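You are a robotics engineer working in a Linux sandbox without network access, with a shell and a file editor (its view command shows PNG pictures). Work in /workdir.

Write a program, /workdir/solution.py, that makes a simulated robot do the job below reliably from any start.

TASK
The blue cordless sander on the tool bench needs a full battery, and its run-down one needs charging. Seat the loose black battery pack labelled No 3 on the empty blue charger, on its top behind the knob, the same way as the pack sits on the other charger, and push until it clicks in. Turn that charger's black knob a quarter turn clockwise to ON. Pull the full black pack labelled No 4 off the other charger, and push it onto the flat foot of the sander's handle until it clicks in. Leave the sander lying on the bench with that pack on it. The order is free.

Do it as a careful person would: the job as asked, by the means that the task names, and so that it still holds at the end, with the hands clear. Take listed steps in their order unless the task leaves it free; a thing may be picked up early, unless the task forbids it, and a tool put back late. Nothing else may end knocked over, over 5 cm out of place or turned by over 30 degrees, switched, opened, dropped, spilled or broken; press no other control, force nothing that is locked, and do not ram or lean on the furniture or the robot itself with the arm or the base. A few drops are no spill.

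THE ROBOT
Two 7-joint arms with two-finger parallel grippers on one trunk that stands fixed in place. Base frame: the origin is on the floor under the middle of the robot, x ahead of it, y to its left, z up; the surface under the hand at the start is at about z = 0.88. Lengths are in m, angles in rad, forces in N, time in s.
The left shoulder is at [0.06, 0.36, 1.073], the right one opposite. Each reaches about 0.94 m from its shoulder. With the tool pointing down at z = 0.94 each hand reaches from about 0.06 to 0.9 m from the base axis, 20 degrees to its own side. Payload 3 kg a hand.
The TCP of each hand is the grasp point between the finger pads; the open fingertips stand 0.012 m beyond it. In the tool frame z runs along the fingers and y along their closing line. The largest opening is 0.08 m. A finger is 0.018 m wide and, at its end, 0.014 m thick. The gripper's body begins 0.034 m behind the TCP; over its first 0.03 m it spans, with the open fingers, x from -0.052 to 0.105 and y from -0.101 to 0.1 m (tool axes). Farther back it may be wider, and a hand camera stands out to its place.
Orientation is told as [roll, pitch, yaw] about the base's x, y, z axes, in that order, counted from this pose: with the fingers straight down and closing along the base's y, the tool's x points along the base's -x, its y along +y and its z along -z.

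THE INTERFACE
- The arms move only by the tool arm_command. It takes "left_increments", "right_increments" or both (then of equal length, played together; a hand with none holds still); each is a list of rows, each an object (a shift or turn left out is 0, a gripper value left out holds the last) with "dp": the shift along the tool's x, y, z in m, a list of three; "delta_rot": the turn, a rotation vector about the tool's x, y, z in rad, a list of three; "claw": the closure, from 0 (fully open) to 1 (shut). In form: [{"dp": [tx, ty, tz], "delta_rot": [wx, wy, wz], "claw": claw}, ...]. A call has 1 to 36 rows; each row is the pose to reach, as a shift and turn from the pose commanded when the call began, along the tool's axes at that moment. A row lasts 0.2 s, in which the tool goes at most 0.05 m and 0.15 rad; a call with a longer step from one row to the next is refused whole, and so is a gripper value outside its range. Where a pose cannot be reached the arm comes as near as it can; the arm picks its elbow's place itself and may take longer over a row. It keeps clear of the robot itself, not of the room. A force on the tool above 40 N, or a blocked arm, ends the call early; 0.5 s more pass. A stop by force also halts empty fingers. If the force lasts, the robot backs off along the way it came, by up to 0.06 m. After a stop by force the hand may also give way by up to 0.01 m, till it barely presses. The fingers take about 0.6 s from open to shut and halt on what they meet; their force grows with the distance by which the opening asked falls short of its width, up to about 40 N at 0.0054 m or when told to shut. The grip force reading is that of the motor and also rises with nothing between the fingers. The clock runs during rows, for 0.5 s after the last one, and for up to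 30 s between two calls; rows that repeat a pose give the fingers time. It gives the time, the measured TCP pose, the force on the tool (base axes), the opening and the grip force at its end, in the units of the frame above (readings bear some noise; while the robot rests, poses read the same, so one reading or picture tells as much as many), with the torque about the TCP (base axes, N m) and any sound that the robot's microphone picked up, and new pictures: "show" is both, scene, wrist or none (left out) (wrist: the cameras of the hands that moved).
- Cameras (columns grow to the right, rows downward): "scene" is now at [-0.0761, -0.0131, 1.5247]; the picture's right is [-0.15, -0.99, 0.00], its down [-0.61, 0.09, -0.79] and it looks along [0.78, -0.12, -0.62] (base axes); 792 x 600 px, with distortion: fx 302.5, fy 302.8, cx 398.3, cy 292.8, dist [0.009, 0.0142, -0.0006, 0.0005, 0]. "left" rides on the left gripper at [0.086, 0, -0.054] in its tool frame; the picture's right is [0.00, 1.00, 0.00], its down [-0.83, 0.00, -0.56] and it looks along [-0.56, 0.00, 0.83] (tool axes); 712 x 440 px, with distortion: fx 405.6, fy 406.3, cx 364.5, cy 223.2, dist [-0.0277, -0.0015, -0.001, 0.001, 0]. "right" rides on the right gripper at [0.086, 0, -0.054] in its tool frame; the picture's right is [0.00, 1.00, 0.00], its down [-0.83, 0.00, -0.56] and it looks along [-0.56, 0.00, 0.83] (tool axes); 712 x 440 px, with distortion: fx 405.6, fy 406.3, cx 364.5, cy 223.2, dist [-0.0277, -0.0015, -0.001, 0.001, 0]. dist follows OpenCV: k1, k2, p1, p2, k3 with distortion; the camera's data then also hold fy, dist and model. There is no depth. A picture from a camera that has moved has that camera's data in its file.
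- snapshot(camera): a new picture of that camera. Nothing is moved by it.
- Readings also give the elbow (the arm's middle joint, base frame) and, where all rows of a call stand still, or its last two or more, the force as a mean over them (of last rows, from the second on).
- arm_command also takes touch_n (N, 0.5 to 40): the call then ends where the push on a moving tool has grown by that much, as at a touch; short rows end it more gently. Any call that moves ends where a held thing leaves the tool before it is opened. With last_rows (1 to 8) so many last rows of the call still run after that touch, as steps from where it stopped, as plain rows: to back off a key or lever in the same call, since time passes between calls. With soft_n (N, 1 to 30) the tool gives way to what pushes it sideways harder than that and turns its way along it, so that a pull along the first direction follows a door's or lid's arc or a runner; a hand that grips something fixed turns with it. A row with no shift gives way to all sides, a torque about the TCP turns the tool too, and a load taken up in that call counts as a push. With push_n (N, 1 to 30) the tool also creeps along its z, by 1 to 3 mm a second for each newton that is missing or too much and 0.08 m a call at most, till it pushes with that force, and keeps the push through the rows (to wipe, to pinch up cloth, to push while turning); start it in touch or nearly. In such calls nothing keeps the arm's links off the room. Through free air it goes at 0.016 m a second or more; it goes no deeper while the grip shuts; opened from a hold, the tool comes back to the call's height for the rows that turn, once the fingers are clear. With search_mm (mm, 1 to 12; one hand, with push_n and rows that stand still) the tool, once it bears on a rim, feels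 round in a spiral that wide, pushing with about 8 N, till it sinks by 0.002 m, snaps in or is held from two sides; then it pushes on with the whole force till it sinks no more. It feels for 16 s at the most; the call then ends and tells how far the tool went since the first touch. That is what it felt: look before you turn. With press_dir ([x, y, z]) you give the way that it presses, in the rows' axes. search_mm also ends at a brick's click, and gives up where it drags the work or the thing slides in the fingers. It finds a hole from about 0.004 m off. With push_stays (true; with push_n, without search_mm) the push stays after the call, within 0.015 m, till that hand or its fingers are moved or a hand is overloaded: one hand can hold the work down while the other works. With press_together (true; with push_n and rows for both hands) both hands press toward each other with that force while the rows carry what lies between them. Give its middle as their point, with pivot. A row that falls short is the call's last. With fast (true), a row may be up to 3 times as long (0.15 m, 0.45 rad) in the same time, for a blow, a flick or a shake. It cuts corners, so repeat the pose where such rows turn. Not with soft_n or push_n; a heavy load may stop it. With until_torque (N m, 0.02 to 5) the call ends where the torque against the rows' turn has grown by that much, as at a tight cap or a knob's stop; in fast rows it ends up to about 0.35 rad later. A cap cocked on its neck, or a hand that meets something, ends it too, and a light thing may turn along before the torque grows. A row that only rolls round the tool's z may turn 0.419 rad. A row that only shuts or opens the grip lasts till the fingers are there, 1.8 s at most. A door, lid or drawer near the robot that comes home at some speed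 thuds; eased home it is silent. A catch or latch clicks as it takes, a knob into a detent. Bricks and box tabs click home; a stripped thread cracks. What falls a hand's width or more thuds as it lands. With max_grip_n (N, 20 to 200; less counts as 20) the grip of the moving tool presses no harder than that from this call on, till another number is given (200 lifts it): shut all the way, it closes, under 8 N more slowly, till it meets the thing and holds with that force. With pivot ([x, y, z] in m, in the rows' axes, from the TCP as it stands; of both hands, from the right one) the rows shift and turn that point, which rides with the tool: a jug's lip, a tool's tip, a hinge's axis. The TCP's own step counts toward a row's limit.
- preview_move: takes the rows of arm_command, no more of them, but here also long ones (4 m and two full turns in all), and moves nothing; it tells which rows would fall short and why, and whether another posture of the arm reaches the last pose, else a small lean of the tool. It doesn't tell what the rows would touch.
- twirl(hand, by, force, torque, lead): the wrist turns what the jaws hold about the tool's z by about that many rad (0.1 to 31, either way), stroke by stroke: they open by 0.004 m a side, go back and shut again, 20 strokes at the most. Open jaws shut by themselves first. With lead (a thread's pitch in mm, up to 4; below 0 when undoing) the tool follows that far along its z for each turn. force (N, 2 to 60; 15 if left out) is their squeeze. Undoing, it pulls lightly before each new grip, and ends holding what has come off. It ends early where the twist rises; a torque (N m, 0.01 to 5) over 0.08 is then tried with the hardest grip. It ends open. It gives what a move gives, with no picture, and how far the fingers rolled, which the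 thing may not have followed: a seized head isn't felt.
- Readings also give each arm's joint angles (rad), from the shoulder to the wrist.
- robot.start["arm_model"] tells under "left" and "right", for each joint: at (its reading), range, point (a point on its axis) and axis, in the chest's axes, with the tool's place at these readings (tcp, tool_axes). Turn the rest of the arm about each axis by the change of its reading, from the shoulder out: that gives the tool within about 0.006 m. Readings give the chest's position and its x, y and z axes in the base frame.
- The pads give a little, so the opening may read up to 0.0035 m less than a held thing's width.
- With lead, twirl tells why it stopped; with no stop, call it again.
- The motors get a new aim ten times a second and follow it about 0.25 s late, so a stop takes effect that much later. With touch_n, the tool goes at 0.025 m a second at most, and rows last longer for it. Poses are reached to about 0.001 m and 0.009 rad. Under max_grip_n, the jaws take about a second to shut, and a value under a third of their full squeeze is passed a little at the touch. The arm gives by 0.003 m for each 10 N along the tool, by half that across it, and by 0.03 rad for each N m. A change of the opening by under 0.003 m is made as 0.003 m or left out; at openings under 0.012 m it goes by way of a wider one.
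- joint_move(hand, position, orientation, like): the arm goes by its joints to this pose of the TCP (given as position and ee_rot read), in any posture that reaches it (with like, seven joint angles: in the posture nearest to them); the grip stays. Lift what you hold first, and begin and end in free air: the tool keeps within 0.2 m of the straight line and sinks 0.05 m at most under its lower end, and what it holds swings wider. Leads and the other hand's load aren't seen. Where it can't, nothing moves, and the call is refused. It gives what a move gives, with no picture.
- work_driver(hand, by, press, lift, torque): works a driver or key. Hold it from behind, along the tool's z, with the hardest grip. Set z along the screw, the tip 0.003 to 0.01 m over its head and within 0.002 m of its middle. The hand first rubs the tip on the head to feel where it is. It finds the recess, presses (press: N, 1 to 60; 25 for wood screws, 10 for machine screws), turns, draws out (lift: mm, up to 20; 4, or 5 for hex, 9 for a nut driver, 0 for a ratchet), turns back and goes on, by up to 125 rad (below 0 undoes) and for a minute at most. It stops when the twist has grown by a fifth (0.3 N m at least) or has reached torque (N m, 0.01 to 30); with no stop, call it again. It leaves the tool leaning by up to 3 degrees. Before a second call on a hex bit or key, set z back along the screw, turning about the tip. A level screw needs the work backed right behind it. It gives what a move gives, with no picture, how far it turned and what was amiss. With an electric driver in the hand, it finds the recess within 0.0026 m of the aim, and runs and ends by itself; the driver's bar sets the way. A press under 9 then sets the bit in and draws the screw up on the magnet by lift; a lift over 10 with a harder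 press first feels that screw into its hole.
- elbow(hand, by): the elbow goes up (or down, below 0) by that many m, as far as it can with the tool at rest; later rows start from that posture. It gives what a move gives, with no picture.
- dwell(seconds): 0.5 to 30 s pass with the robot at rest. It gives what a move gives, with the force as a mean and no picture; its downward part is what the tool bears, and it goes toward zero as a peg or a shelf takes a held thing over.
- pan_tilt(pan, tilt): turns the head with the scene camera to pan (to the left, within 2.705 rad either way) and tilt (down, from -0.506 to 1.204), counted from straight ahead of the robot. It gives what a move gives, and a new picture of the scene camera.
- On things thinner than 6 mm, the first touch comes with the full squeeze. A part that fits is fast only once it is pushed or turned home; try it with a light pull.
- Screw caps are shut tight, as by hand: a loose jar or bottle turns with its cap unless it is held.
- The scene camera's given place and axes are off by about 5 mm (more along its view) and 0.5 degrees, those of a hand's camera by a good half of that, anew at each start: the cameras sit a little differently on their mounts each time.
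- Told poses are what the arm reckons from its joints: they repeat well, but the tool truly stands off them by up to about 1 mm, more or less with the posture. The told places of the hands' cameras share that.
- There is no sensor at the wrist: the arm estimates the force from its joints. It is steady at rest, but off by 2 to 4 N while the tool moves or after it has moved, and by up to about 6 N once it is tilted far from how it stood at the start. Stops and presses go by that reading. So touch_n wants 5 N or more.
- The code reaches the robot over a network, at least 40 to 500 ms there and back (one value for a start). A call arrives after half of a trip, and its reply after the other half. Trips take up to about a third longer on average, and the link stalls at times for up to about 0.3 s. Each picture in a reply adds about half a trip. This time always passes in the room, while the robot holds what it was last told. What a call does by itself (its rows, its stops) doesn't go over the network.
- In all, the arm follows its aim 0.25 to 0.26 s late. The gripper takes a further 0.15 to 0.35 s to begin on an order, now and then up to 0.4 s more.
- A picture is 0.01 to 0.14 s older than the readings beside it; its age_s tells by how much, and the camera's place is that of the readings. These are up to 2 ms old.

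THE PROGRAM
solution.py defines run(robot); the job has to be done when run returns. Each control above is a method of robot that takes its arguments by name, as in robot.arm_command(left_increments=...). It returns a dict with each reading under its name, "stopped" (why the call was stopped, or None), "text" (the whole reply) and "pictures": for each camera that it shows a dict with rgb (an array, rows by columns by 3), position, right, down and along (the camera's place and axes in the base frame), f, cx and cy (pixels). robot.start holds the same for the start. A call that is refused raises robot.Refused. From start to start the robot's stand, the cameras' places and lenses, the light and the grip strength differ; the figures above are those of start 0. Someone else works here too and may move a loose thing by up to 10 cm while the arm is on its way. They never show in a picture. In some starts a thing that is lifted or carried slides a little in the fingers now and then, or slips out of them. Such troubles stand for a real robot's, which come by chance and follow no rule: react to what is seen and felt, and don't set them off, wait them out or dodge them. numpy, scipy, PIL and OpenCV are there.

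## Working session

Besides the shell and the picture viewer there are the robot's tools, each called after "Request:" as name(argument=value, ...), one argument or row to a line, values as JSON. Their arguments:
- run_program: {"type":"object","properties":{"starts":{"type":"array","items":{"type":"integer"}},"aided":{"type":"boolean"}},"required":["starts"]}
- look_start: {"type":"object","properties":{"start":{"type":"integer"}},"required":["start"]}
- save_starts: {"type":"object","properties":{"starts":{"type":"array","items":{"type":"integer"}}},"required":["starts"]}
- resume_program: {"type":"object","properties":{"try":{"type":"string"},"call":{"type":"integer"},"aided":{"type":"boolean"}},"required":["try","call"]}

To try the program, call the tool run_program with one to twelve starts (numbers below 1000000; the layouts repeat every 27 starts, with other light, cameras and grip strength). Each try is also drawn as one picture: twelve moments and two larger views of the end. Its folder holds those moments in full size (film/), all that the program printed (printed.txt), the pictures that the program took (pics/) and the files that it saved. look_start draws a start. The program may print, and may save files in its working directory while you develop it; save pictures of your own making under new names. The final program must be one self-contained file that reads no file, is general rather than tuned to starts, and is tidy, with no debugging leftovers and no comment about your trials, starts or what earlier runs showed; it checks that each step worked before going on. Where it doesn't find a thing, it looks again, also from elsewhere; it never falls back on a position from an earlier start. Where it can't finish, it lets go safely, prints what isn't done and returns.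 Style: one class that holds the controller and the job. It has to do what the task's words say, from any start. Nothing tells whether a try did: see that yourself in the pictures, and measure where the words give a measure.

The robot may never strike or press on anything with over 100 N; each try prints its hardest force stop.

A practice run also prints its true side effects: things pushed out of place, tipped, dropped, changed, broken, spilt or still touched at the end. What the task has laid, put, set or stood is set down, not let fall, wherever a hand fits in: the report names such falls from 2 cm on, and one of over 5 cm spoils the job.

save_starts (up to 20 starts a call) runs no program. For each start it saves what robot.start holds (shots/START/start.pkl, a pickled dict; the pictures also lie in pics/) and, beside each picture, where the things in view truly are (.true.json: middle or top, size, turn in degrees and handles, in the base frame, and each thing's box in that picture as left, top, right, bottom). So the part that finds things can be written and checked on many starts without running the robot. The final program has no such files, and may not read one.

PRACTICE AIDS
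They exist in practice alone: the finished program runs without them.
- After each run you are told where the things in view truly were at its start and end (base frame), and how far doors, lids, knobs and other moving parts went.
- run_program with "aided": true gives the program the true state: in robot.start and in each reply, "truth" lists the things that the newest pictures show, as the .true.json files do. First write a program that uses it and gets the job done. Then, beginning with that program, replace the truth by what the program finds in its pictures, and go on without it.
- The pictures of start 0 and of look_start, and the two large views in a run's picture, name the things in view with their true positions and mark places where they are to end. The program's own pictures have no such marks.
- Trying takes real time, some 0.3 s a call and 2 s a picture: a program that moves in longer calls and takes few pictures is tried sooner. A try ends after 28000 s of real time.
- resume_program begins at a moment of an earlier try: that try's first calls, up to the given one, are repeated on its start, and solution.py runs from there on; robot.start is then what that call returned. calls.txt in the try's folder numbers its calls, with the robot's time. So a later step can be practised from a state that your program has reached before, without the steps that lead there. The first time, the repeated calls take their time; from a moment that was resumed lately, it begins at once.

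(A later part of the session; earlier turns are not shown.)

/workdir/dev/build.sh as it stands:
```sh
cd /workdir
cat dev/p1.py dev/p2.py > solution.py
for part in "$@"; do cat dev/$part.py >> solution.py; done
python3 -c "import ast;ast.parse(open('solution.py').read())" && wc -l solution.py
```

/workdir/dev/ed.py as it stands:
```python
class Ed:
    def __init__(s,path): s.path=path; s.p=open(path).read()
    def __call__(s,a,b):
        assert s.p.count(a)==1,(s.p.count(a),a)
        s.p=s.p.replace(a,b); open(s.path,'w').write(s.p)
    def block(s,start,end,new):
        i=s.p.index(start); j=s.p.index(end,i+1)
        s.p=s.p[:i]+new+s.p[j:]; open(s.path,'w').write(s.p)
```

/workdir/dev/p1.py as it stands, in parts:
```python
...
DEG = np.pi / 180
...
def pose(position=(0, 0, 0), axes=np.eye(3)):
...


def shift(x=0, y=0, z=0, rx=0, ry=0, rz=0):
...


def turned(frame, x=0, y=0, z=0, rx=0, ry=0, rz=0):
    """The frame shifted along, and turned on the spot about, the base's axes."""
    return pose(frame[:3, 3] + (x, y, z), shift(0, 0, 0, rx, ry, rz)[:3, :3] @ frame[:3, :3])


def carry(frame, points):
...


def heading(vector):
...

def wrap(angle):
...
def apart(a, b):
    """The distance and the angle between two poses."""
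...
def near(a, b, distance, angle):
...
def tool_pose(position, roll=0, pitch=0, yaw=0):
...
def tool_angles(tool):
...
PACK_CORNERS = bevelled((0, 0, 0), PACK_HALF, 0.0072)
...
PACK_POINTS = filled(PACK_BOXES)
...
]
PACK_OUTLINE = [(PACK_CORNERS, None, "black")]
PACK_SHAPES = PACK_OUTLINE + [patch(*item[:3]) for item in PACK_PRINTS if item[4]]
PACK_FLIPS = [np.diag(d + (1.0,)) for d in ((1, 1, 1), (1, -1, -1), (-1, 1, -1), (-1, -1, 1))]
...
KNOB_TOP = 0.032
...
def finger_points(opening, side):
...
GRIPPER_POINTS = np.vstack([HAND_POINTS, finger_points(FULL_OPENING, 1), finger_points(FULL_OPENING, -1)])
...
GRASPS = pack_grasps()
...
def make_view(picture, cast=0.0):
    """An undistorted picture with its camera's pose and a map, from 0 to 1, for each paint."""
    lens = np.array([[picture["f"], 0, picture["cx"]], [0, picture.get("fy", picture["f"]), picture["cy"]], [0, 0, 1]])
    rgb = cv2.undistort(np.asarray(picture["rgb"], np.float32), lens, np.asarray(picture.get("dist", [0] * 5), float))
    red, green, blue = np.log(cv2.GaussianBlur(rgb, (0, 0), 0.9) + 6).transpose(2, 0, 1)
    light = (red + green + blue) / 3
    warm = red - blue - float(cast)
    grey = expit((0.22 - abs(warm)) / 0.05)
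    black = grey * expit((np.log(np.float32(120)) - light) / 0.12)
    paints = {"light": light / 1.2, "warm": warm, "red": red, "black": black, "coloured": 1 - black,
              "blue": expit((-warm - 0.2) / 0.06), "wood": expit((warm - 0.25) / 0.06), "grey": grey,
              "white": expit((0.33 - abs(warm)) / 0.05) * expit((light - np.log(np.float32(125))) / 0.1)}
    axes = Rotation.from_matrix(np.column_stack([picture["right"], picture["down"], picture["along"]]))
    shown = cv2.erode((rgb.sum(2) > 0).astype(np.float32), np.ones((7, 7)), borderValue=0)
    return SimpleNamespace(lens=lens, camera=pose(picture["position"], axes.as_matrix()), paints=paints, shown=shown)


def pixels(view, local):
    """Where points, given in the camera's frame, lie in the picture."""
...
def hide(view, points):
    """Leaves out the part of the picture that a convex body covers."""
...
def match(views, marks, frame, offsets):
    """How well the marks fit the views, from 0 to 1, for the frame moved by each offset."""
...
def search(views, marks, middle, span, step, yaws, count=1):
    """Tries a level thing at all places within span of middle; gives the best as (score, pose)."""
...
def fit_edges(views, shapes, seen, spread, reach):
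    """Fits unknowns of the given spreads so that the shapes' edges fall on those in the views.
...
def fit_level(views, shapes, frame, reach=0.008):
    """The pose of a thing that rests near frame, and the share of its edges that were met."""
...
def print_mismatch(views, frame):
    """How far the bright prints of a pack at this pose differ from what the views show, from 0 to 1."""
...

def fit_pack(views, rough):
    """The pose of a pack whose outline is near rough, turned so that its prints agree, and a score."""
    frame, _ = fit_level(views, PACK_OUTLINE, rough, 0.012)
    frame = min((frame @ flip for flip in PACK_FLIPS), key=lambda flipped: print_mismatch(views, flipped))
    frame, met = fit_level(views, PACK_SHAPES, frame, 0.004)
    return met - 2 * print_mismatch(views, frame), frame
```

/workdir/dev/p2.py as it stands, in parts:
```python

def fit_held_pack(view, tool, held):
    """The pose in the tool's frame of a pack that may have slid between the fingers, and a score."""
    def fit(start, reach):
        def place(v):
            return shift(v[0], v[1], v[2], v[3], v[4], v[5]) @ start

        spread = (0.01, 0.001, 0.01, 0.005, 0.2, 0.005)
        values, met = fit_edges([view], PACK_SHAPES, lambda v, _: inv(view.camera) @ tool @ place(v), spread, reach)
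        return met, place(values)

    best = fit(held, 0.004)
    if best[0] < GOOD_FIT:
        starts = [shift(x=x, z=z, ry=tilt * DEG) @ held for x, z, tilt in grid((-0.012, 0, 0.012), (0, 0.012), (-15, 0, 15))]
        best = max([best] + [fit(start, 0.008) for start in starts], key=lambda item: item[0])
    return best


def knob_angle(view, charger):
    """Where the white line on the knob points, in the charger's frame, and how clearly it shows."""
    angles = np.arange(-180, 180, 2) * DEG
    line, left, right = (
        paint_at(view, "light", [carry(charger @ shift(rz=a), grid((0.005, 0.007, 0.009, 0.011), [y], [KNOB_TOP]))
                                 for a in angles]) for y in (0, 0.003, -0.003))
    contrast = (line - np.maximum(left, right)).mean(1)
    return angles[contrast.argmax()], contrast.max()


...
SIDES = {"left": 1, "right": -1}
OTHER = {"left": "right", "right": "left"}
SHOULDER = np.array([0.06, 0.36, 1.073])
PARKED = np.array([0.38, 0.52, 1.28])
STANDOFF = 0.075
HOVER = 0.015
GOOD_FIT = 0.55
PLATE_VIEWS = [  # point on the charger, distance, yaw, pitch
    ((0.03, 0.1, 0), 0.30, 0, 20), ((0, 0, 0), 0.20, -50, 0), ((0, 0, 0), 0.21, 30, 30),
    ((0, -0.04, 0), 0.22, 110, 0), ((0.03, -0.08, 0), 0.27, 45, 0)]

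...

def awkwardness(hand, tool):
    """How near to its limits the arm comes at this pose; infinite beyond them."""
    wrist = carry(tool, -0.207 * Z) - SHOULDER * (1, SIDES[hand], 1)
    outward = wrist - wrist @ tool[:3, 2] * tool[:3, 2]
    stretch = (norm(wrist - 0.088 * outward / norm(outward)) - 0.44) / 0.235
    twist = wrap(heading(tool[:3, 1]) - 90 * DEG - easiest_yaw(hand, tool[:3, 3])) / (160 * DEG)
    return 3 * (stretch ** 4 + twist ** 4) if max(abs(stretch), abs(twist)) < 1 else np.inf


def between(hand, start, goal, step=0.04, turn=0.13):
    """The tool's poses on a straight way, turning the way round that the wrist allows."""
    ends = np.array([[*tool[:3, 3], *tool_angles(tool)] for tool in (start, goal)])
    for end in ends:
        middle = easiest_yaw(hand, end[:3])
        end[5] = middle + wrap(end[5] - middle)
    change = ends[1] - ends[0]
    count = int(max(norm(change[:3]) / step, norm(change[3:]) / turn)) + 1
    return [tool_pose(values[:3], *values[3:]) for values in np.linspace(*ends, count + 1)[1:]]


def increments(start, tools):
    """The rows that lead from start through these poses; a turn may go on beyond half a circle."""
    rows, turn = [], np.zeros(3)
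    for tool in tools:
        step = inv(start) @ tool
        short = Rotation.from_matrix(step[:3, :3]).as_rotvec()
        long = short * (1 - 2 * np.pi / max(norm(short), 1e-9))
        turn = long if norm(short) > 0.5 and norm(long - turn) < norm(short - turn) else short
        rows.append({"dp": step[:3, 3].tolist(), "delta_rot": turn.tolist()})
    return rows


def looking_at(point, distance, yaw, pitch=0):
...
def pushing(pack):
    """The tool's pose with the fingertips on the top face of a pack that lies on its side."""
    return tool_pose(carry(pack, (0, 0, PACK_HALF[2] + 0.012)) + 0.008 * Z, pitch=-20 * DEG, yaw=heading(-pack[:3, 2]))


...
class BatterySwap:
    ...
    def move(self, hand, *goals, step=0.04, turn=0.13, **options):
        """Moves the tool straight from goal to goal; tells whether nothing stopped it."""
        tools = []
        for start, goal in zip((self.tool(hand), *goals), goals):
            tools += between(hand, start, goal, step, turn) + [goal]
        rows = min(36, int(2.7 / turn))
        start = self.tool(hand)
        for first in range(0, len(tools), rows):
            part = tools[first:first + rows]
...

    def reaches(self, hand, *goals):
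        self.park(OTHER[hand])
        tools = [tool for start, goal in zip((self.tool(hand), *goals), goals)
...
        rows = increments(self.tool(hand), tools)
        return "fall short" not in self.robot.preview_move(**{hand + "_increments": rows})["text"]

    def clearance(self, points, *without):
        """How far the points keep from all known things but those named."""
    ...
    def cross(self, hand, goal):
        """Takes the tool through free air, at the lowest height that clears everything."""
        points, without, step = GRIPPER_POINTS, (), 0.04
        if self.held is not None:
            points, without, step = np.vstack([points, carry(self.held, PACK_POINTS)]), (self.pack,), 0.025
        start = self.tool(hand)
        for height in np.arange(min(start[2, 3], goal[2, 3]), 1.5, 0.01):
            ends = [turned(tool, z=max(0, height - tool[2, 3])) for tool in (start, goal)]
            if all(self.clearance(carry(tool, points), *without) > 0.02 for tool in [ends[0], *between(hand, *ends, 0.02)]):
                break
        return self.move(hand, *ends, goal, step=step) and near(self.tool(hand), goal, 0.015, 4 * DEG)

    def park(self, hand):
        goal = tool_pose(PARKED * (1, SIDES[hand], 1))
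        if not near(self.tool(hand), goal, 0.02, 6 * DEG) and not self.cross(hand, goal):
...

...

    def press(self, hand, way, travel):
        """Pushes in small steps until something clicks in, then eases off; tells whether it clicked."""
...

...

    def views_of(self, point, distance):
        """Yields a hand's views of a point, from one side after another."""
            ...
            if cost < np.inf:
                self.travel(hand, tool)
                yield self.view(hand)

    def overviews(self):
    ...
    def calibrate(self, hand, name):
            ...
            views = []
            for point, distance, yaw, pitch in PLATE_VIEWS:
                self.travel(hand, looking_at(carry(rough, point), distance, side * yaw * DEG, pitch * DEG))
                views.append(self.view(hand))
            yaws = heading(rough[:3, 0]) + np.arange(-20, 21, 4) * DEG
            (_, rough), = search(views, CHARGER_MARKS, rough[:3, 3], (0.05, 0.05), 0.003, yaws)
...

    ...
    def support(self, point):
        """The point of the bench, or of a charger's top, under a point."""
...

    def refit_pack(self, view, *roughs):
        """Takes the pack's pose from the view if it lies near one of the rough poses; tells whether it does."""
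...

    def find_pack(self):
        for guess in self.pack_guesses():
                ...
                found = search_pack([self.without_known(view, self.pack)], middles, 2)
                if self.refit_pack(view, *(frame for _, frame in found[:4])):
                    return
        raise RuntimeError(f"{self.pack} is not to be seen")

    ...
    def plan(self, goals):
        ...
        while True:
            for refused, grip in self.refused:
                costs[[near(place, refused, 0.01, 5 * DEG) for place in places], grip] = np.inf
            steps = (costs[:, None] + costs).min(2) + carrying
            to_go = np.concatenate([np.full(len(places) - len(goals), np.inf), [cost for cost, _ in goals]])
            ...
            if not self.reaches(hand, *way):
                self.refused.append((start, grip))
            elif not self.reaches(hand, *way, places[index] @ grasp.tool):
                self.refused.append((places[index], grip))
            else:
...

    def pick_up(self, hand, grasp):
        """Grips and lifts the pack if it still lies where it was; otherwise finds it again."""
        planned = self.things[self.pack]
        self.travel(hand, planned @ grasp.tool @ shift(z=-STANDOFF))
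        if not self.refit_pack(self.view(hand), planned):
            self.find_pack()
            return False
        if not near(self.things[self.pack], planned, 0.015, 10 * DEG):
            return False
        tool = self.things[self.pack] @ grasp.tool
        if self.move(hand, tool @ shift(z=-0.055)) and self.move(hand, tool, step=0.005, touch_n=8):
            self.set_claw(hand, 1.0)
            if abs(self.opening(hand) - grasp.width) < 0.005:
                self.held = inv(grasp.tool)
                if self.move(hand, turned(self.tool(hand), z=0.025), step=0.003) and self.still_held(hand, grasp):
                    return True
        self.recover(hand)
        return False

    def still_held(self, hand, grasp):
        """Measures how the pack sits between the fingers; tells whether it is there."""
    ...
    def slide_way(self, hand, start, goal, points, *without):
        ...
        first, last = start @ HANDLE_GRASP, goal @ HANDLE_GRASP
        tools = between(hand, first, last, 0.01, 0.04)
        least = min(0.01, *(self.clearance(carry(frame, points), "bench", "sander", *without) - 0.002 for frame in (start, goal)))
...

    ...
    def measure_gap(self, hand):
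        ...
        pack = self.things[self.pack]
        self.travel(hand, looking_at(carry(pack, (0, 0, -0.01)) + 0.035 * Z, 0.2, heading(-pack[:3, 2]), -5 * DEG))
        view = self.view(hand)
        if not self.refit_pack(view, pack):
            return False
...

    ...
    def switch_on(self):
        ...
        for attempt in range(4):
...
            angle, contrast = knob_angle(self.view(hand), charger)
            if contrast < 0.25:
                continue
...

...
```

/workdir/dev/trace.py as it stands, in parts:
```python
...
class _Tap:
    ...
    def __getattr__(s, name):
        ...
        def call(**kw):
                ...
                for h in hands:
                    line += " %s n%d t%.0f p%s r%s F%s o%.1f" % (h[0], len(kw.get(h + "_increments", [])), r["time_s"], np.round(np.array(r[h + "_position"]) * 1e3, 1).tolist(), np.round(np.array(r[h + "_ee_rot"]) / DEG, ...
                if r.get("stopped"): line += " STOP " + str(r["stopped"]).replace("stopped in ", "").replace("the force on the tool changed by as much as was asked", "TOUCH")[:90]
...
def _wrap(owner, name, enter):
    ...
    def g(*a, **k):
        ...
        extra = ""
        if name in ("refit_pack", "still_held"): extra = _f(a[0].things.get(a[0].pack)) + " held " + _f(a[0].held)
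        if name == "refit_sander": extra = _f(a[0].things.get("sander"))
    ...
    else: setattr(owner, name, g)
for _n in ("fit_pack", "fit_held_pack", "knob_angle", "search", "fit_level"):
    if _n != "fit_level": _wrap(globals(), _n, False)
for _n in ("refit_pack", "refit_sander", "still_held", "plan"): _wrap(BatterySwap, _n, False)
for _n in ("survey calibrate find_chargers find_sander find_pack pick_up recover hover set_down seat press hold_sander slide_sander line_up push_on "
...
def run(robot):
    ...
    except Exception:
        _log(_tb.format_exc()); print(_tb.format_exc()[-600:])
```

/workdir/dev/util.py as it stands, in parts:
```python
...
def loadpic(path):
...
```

```bash
cd /workdir
python3 - <<'EOF'
import sys; sys.path.insert(0,'dev')
from ed import Ed
e=Ed('dev/p1.py')
e('PACK_OUTLINE = [(PACK_CORNERS, None, "black")]','PACK_OUTLINE = [(PACK_CORNERS, None, "dark")]')
e('"black": black, "coloured": 1 - black,','"black": black, "coloured": 1 - black,\n              "dark": black - 0.4 * light,')
e('''def turned(frame''','''def unit(vector):
    return vector / norm(vector)


def turned(frame''')
p=e.p; i=p.index("def fit_pack(")
open('dev/p1.py','w').write(p[:i]+'''def fit_pack(views, rough):
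    """A score, and the pose of a pack that rests near rough."""
    frame, met = fit_level(views, PACK_SHAPES, rough)
    return met - 2 * print_mismatch(views, frame), frame


def identify_pack(views, rough):
    """Like fit_pack where only the outline is known: the prints have to tell which way round the pack lies."""
    frame, _ = fit_level(views, PACK_OUTLINE, rough, 0.012)
    mismatches = np.array([print_mismatch(views, frame @ flip) for flip in PACK_FLIPS])
    best, second = np.argsort(mismatches)[:2]
    score, frame = fit_pack(views, frame @ PACK_FLIPS[best])
    return score * (mismatches[second] - mismatches[best] > 0.015), frame
''')
e=Ed('dev/p2.py')
e.block("def fit_held_pack(","def knob_angle",'''def fit_held_pack(view, tool, held):
    """The share of its edges that were met, and the pose in the tool's frame, of a pack that may have slid."""
    def fit(start, reach):
        values, met = fit_edges([view], PACK_SHAPES, lambda v, _: inv(view.camera) @ tool @ shift(*v) @ start,
                                (0.01, 0.001, 0.01, 0.005, 0.2, 0.005), reach)
        return met, shift(*values) @ start

    best = fit(held, 0.004)
    for sunk, tilt in product((0, 0.008, 0.016, 0.024), (0, -15, 15, -30, 30)):
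        if best[0] < 0.85:
            start = inv(tool) @ turned(tool, z=-sunk) @ shift(ry=tilt * DEG) @ held
            best = max(best, fit(start, 0.008), key=lambda item: item[0])
    return best


''')
e.block("def awkwardness(","def between",'''def awkwardness(hand, tool):
    """How near to its limits the arm, with its elbow up, comes at this pose; infinite beyond them."""
    forearm = flange = carry(tool, -FLANGE * Z) - SHOULDER * (1, SIDES[hand], 1)
    along = tool[:3, 2]
    for _ in range(4):
        link = unit(forearm - forearm @ along * along)
        wrist = flange - WRIST_LINK * link
        span = norm(wrist)
        sag = np.arccos(np.clip((FOREARM ** 2 + span ** 2 - UPPER_ARM ** 2) / (2 * FOREARM * span), -1, 1)) + 12 * DEG
        across = unit(np.cross(Z, wrist))
        forearm = Rotation.from_rotvec(sag * across).apply(wrist / span)
    roll = np.arctan2(along @ across, along @ np.cross(across, forearm))
    bend = np.arccos(np.clip(forearm @ along, -1, 0.9999))
    twist = wrap(45 * DEG - SIDES[hand] * np.arctan2(link @ tool[:3, 1], -link @ tool[:3, 0]))
    shares = np.array([(span - 0.44) / 0.235, roll / (115 * DEG), 14 * DEG / bend, twist / (160 * DEG)])
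    return 3 * np.sum(shares ** 4) if abs(shares).max() < 1 else np.inf


def upright(tool):
    return tool_pose(tool[:3, 3], yaw=tool_angles(tool)[2])


def corners(start, goal, height):
    """The corners of a way that crosses no lower than height; it makes wide turns with the tool upright."""
    ends = [turned(tool, z=max(0, height - tool[2, 3])) for tool in (start, goal)]
    if abs(wrap(tool_angles(goal)[2] - tool_angles(start)[2])) > 20 * DEG:
        ends[1:1] = [upright(tool) for tool in ends if tool[2, 2] > -0.95]
    return ends


''')
e("def between(hand, start, goal, step=0.04, turn=0.13):","def line(hand, start, goal, step, turn):")
e('''def increments(''','''def between(hand, *tools, step=0.04, turn=0.13):
    return [tool for start, goal in zip(tools, tools[1:]) for tool in line(hand, start, goal, step, turn)]


def increments(''')
e("PARKED = ","UPPER_ARM, FOREARM, WRIST_LINK, FLANGE = 0.327, 0.393, 0.088, 0.207\nPARKED = ")
e("HOVER = 0.015","HOVER = 0.03")
e('''    ((0.03, 0.1, 0), 0.30, 0, 20), ((0, 0, 0), 0.20, -50, 0), ((0, 0, 0), 0.21, 30, 30),
    ((0, -0.04, 0), 0.22, 110, 0), ((0.03, -0.08, 0), 0.27, 45, 0)]''','''    ((0.02, -0.1), 0.30, 0, 17), ((0, 0), 0.20, -50, 0), ((0, 0), 0.21, 30, 30),
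    ((0, -0.04), 0.22, 110, 0), ((-0.08, 0.03), 0.27, 45, 0)]''')
e("# point on the charger, distance, yaw, pitch","# for the right hand: point on the charger, distance, yaw, pitch")
e('''            for point, distance, yaw, pitch in PLATE_VIEWS:
                self.travel(hand, looking_at(carry(rough, point), distance, side * yaw * DEG, pitch * DEG))
                views.append(self.view(hand))
''','''            for (x, y), distance, yaw, pitch in PLATE_VIEWS:
                views.append(self.look(hand, looking_at(carry(rough, (x, side * y, 0)), distance, side * yaw * DEG, pitch * DEG)))
''')
e("pitch=-20 * DEG, yaw=heading(-pack","pitch=-15 * DEG, yaw=heading(-pack")
e('''        tools = []
        for start, goal in zip((self.tool(hand), *goals), goals):
            tools += between(hand, start, goal, step, turn) + [goal]
        rows = min(36, int(2.7 / turn))
        start = self.tool(hand)
''','''        start, rows = self.tool(hand), min(36, int(2.7 / turn))
        tools = between(hand, start, *goals, step=step, turn=turn)
''')
e('''        tools = [tool for start, goal in zip((self.tool(hand), *goals), goals)
                 for tool in between(hand, start, goal, 0.3, 0.5)]
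        rows = increments(self.tool(hand), tools)
''','''        stops = [self.tool(hand), *goals]
        way = [corner for start, goal in zip(stops, goals) for corner in corners(start, goal, 0)[1:]]
        rows = increments(stops[0], between(hand, stops[0], *way, step=0.3, turn=0.6))
''')
e.block("        for height in np.arange(min(start","    def park(",'''        for height in np.arange(min(start[2, 3], goal[2, 3]), 1.5, 0.01):
            way = corners(start, goal, height)
            if all(self.clearance(carry(tool, points), *without) > margin
                   for tool in [way[0], *between(hand, *way, step=0.02)]):
                break
        return self.move(hand, way[0], *way, way[-1], goal, step=step)

''')
e("points, without, step = GRIPPER_POINTS, (), 0.04","points, without, step, margin = GRIPPER_POINTS, (), 0.04, 0.02")
e("points, without, step = np.vstack([points, carry(self.held, PACK_POINTS)]), (self.pack,), 0.025","points, without = np.vstack([points, carry(self.held, PACK_POINTS)]), (self.pack,)\n            step, margin = 0.025, 0.025")
e.block("    def park(","    def press(",'''    def at(self, hand, goal):
        return near(self.tool(hand), goal, 0.015, 4 * DEG)

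    def park(self, hand):
        """Takes a hand aside; an arm that has wound itself up is brought there by its joints."""
        goal = tool_pose(PARKED * (1, SIDES[hand], 1))
        if not self.at(hand, goal):
            self.cross(hand, goal)
        if not self.at(hand, goal):
            self.move(hand, turned(self.tool(hand), z=max(0, PARKED[2] - self.tool(hand)[2, 3])))
            self.state = self.robot.joint_move(hand=hand, position=goal[:3, 3].tolist(), orientation=[0, 0, 0],
                                               like=PARKED_POSTURE)

    def travel(self, hand, goal):
        """Takes the empty tool to a pose, with the other arm aside unless it holds the sander."""
        if OTHER[hand] != self.holder:
            self.park(OTHER[hand])
        if not self.cross(hand, goal):
            raise RuntimeError(f"the {hand} hand was stopped on its way")
        return self.at(hand, goal)

''')
e("STANDOFF = ","PARKED_POSTURE = [-0.3, -0.6, 0, 2.1, 0, 1.65, -0.3]\nSTANDOFF = ")
e('''    def views_of(''','''    def look(self, hand, tool):
        self.travel(hand, tool)
        return self.view(hand)

    def views_of(''')
e('''                self.travel(hand, tool)
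                yield self.view(hand)
''','''                yield self.look(hand, tool)
''')
e.block("    def refit_pack(","    def find_pack",'''    def accept_pack(self, score, frame):
        """Takes a fit of the pack as its pose if it is good; tells whether it is."""
        if score > GOOD_FIT:
            self.things[self.pack] = turned(frame, z=self.support(frame[:3, 3])[2] - carry(frame, PACK_CORNERS)[:, 2].min())
        return score > GOOD_FIT

''')
e('''                if self.refit_pack(view, *(frame for _, frame in found[:4])):
''','''                fits = [identify_pack([view], frame) for _, frame in found[:4]]
                if fits and self.accept_pack(*max(fits, key=lambda item: item[0])):
''')
e.block("        planned = self.things[self.pack]\n        self.travel(hand, planned @ grasp","        tool = self.things[self.pack] @ grasp.tool",'''        planned = self.things[self.pack]
        before = planned @ grasp.tool @ shift(z=-STANDOFF)
        if not self.accept_pack(*fit_pack([self.look(hand, before)], planned)):
            self.find_pack()
        if not near(self.things[self.pack], planned, 0.015, 10 * DEG):
            return False
        if not self.at(hand, before) and not self.travel(hand, before):
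            self.refused.append((planned, hand, grasp))
            self.park(hand)
            return False
''')
e('''                if self.move(hand, turned(self.tool(hand), z=0.025), step=0.003) and self.still_held(hand, grasp):
                    return True
''','''                lifted = self.move(hand, turned(self.tool(hand), z=0.025), step=0.003)
                if lifted and self.still_held(hand, grasp) and near(self.held, inv(grasp.tool), 0.01, 12 * DEG):
                    return True
''')
e('''            for refused, grip in self.refused:
                costs[[near(place, refused, 0.01, 5 * DEG) for place in places], grip] = np.inf
''','''            for refused, hand, grasp in self.refused:
                grip = [pair[0] == hand and pair[1] is grasp for pair in grips].index(True)
                costs[[near(place, refused, 0.01, 5 * DEG) for place in places], grip] = np.inf
''')
e("self.refused.append((start, grip))","self.refused.append((start, hand, grasp))")
e("self.refused.append((places[index], grip))","self.refused.append((places[index], hand, grasp))")
e("tools = between(hand, first, last, 0.01, 0.04)","tools = between(hand, first, last, step=0.01, turn=0.04)")
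e('''        self.travel(hand, looking_at(carry(pack, (0, 0, -0.01)) + 0.035 * Z, 0.2, heading(-pack[:3, 2]), -5 * DEG))
        view = self.view(hand)
        if not self.refit_pack(view, pack):''','''        view = self.look(hand, looking_at(carry(pack, (0, 0, -0.01)) + 0.035 * Z, 0.2, heading(-pack[:3, 2]), -5 * DEG))
        if not self.accept_pack(*fit_pack([view], pack)):''')
e('''            self.travel(hand, charger @ looking_at(KNOB_TOP * Z, 0.19, 20 * DEG * (-1) ** attempt, 30 * DEG))
            angle, contrast = knob_angle(self.view(hand), charger)
''','''            view = self.look(hand, charger @ looking_at(KNOB_TOP * Z, 0.19, (15, -15)[attempt // 2] * DEG, 17 * DEG))
            angle, contrast = knob_angle(view, charger)
''')
e=Ed('dev/trace.py')
e('("refit_pack", "still_held")','("accept_pack", "still_held")')
e('("refit_pack", "refit_sander"','("accept_pack", "refit_sander"')
e('("fit_pack", "fit_held_pack"','("fit_pack", "identify_pack", "fit_held_pack"')
e('''r[h + "_opening"] * 1e3)''','''r[h + "_opening"] * 1e3) + " q" + str(np.round(np.array(r[h + "_joint angles"]) / DEG).astype(int).tolist())''')
e('print(_tb.format_exc()[-600:])','print(_tb.format_exc().strip().split("\\n")[-1])')
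EOF
sh dev/build.sh; cat > dev/replay.py <<'EOF'
import sys,re,glob,warnings; sys.path.insert(0,'dev'); sys.path.insert(0,'.'); warnings.filterwarnings('ignore')
from util import loadpic
from solution import *
def P(s):
    v=np.array(re.findall(r'-?[\d.]+',s),float); return pose(v[:3]/1e3,Rotation.from_euler('xyz',v[3:6]*DEG).as_matrix())
def F(x): return "<%.1f %.1f %.1f|%.1f %.1f %.1f>" % (*(x[:3, 3] * 1e3), *(Rotation.from_matrix(x[:3, :3]).as_euler("xyz") / DEG))
def shots(folder,pics=None):
    """yields (call number, hand, tool, view maker, following log lines) for wrist snapshots"""
    lines=open(folder+'/log.txt').read().split('\n'); files=[f for f in sorted(glob.glob((pics or folder)+'/*.png')) if '/000_' not in f]
    mounts={}; tools={}; op={}; k=0; hand=None
    for i,l in enumerate(lines):
        if '>calibrate' in l: hand=l.split()[1].split(',')[0]
        if '=calibrate' in l: m=re.findall(r'<.*?>',l); mounts[hand]=P(m[1]),float(l.split('>')[-1].split()[0])
        m=re.search(r' ([lr]) n\d+ t\d+ p(\[.*?\]) r(\[.*?\]).* o([\d.]+)',l)
        if m: h={'l':'left','r':'right'}[m[1]]; tools[h]=tool_pose(np.array(eval(m[2]))/1e3,*np.array(eval(m[3]))*DEG); op[h]=float(m[4])/1e3
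        m=re.match(r' *#(\d+) (snap|pan_)',l)
        if m:
            f=files[k]; k+=1; h=f.split('_')[-1][:-4]
            if h in mounts:
                def make(f=f,h=h,t=tools[h],o=op[h],mt=mounts[h]):
                    v=make_view(loadpic(f),mt[1]); v.camera=v.camera@mt[0]
                    for s in (1,-1): hide(v,carry(t,finger_points(o,s)))
                    return v
                yield int(m[1]),f,tools[h],make,lines[i:i+12]
EOF
cat > dev/t6.py <<'EOF'
from replay import *
import time
for s,n,prior in ((1,130,'<379.8 75.1 934.6|29.8 -90 0>'),(2,139,'<381.8 -104.7 935|-150.1 90 0>'),(0,111,'<377.8 103.9 935|30.1 -90 0>'),(3,111,'<381 103.3 934.7|29.8 -90 0>'),(2,96,'<381.6 -105.8 910|0 0 29.6>'),(0,40,'<420.7 -170.5 909.9|0 0 180>')):
    L=list(shots(f'data/r12/s{s}')); i=[x[0] for x in L].index(n); v=L[i][3]()
    print(s,n,prior,[('%.2f'%a,F(b)) for a,b in (fit_pack([v],turned(P(prior),*d[:3],rz=d[3])) for d in ((0,0,0,0),(.004,-.004,0,.08)))])
    if n>100:
        v=L[i+1][3](); f=P(prior); fr,_=fit_level([v],PACK_OUTLINE,f,.012); print('    top','%.2f'%identify_pack([v],f)[0],np.round([print_mismatch([v],fr@k) for k in PACK_FLIPS],3))
for s,n in ((1,46),(1,85),(1,88),(1,121),(2,104),(0,45)):
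    x=[x for x in shots(f'data/r12/s{s}') if x[0]==n][0]
    old=[l for l in x[4] if 'fit_held' in l][0]; h=P(old.split(',',1)[1])
    nominal=min((inv(g.tool) for g in GRASPS),key=lambda g:apart(g,h)[0]+apart(g,h)[1])
    t=time.time(); m,h=fit_held_pack(x[3](),x[2],nominal); print(s,n,old.strip(),'%.2f'%m,F(h),F(x[2]@h),x[4][0].split('}')[-1],'%.1fs'%(time.time()-t))
EOF
python3 dev/t6.py 2>&1 || true; PYTHONPATH=dev python3 dev/t5.py
```

```text
1096 solution.py
1 130 <379.8 75.1 934.6|29.8 -90 0> [('0.70', '<381.3 78.2 932.3|21.5 -90.0 0.0>'), ('0.70', '<381.3 78.3 932.3|21.5 -90.0 0.0>')]
    top 0.71 [0.078 0.407 0.117 0.172]
2 139 <381.8 -104.7 935|-150.1 90 0> [('0.59', '<380.0 -110.5 932.1|-156.4 90.0 0.0>'), ('0.68', '<382.0 -109.0 934.4|-158.8 90.0 0.0>')]
    top 0.54 [0.159 0.235 0.133 0.238]
0 111 <377.8 103.9 935|30.1 -90 0> [('0.61', '<380.8 108.7 933.0|21.2 -90.0 0.0>'), ('0.56', '<380.5 110.1 931.5|20.7 -90.0 0.0>')]
    top 0.94 [0.024 0.51  0.25  0.269]
3 111 <381 103.3 934.7|29.8 -90 0> [('0.66', '<379.3 108.9 933.8|22.7 -90.0 0.0>'), ('0.66', '<379.4 108.8 934.0|22.7 -90.0 0.0>')]
    top 0.92 [0.035 0.507 0.256 0.269]
2 96 <381.6 -105.8 910|0 0 29.6> [('0.89', '<381.5 -105.9 908.4|0.0 0.0 29.5>'), ('0.89', '<381.5 -105.9 908.4|0.0 0.0 29.5>')]
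0 40 <420.7 -170.5 909.9|0 0 180> [('0.87', '<420.4 -170.7 908.9|0.0 0.0 -180.0>'), ('0.87', '<420.4 -170.7 908.9|0.0 0.0 -180.0>')]
1 46 =fit_held_pack (1.000,<0.7 0.8 21.9|-179.6 0.2 -180.0>) 1.00 <0.6 0.8 22.0|-179.6 0.2 -179.9> <420.3 -72.3 913.6|0.2 -0.3 179.8>  Tb(420 -71 915 y0 t0) 0.2s
1 85 =fit_held_pack (0.730,<-0.2 0.3 17.6|179.1 3.8 -0.1>) 0.98 <-0.9 -0.4 20.5|179.9 -0.3 -0.1> <628.6 329.0 963.5|0.1 0.3 90.2>  Tb(629 330 964 y-90 t0) 0.9s
1 88 =fit_held_pack (0.673,<-0.8 0.2 18.1|178.0 4.6 -0.1>) 0.99 <-1.6 -0.5 20.7|180.0 0.1 0.0> <380.4 -56.7 922.9|0.8 3.6 30.0>  Tb(382 -57 923 y-150 t4) 0.9s
1 121 =fit_held_pack (0.821,<16.0 -1.0 25.6|-180.0 47.8 -179.8>) 0.88 <16.1 -1.0 25.6|-179.9 47.7 -179.8> <380.9 72.7 950.8|-177.6 -88.0 -152.3>  Tb(380 74 950 y-148 t89) 0.1s
2 104 =fit_held_pack (0.986,<16.4 0.4 26.1|180.0 -45.6 0.0>) 0.99 <16.4 0.4 26.0|180.0 -45.6 0.1> <379.2 -104.2 949.6|-134.0 89.5 16.0>  Tb(379 -104 949 y-145 t90) 0.1s
0 45 =fit_held_pack (1.000,<-0.2 0.7 1.8|-180.0 0.4 179.9>) 1.00 <-0.2 0.6 1.8|180.0 0.4 179.9> <420.1 -171.8 934.7|0.2 -0.4 179.9>  Tb(420 -171 935 y0 t0) 0.1sTraceback (most recent call last):
  File "/workdir/dev/t5.py", line 2, in <module>
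    from solution import *
  File "/workdir/solution.py", line 13, in <module>
    import cv2
ModuleNotFoundError: No module named 'cv2'
```

```bash
cd /workdir && cat >> dev/replay.py <<'EOF'
def overlay(path,v,frame,shapes,crop=None):
    pic=loadpic(path); im=cv2.undistort(pic['rgb'],v.lens,np.asarray(pic['dist'],float)); im=(255*(im/255.)**0.6).astype(np.uint8)
    for corners,normal,paint in shapes:
        loc=carry(inv(v.camera)@frame,corners)
        if normal is not None and (inv(v.camera)@frame)[:3,:3]@normal@loc.mean(0)>0: continue
        cv2.polylines(im,[cv2.convexHull((pixels(v,loc)*16).astype(np.int32))],True,(255,0,0),1,cv2.LINE_AA,4)
    return im
EOF
cat > dev/t7.py <<'EOF'
from replay import *
from PIL import Image
ims=[]
for s,n,prior in ((0,111,'<377.8 103.9 935|30.1 -90 0>'),(2,139,'<381.8 -104.7 935|-150.1 90 0>')):
    L=list(shots(f'data/r12/s{s}')); i=[x[0] for x in L].index(n)
    for k in (i,i+1,i+2)[:2 if s==0 else 3]:
        if (s,k)!=(2,i+1): ims.append(overlay(L[k][1],L[k][3](),P(prior),PACK_SHAPES)[:340,170:560])
Image.fromarray(np.hstack(ims)).save('pics/m.png')
EOF
python3 dev/t7.py; python3 dev/t5.py
```

```text
0
    right +H (0.42 -0.17 0.911 p0 y180 a0.9) -> +H (0.63 -0.03 0.961 p0 y90 a0.4) 6.5s
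   goals 18
    left +H (0.63 0.23 0.961 p-0 y-90 a0.0) -> +H (0.38 -0.15 0.911 p-0 y-90 a0.1) 7.2s
    right +H (0.38 -0.12 0.916 p45 y90 a0.0) -> +L (0.39 -0.16 0.966 p-45 y150 a0.6) 6.9s
    left +L (0.39 -0.14 0.966 p-45 y-120 a0.4) -> -W (0.40 -0.18 0.928 p45 y30 a1.0) 7.2s
    sander at [ 0.39  -0.225  0.916] -59.99999999999999 27
0.05
    right +H (0.42 -0.12 0.911 p0 y180 a0.6) -> +H (0.63 0.02 0.961 p0 y90 a0.7) 6.3s
   goals 18
    left +H (0.63 0.28 0.961 p-0 y-90 a0.0) -> +H (0.38 -0.10 0.911 p0 y-60 a0.1) 7.0s
    right +H (0.36 -0.08 0.916 p45 y120 a0.1) -> +L (0.39 -0.11 0.966 p-45 y150 a0.5) 7.3s
    left +L (0.39 -0.09 0.966 p-45 y-120 a0.5) -> -W (0.40 -0.13 0.928 p45 y30 a0.6) 7.1s
    sander at [ 0.39  -0.175  0.916] -59.99999999999999 27
0.1
    right +H (0.42 -0.07 0.911 p0 y180 a0.5) -> +H (0.63 0.07 0.961 p0 y90 a1.4) 7.7s
   goals 18
    left +H (0.63 0.33 0.961 p-0 y-90 a0.0) -> +H (0.38 -0.06 0.911 p0 y-60 a0.1) 7.1s
    right +H (0.36 -0.03 0.916 p45 y120 a0.0) -> +L (0.39 -0.06 0.966 p-45 y150 a0.5) 6.8s
    left +L (0.39 -0.04 0.966 p-45 y-120 a0.5) -> -W (0.41 -0.09 0.928 p45 y15 a0.5) 6.3s
    sander at [ 0.39  -0.125  0.916] -75.0 33
```

View /workdir/pics/m.png

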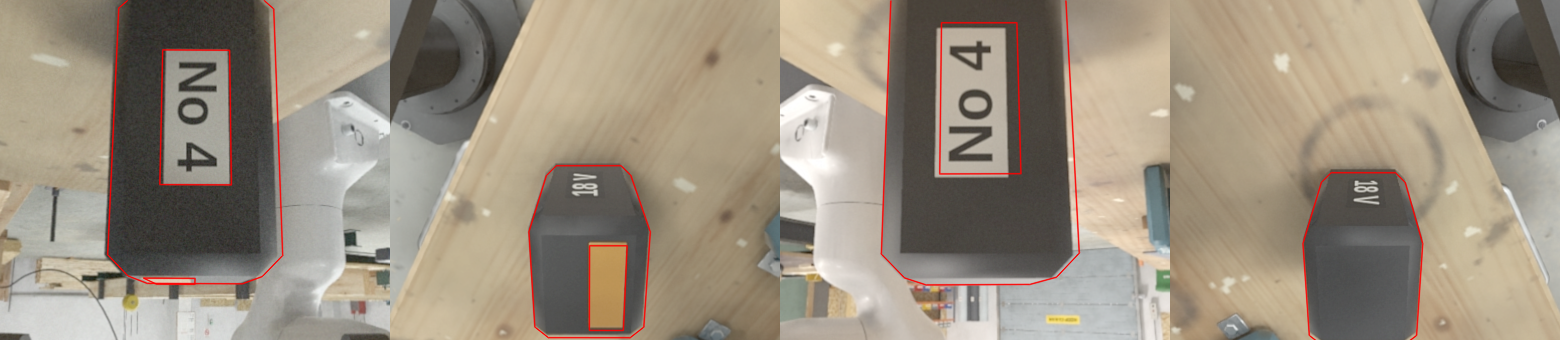

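```bash
cd /workdir; ls; ls dev runs; wc -l dev/p1.py dev/p2.py
```

```text
data
dev
pics
runs
shots
solution.py
start0
dev:
base.py
build.sh
e1.py
e2.py
e3.py
e4.py
e5.py
e6.py
e7.py
ed.py
lg.sh
mont.py
p1.py
p2.py
replay.py
show.sh
t1.py
t2.py
t3.py
t4.py
t5.py
t6.py
t7.py
trace.py
util.py
v0.py
x1.py
x2.py

runs:
002_start0
003_start0
004_start0
005_start0
006_start0
007_start0
007_start1
007_start11
007_start2
007_start7
007_start9
008_start0
009_start0
010_start0
011_start0
012_start0
012_start1
012_start2
012_start3
012_start4
012_start5
013_start5
  413 dev/p1.py
  683 dev/p2.py
 1096 total
```

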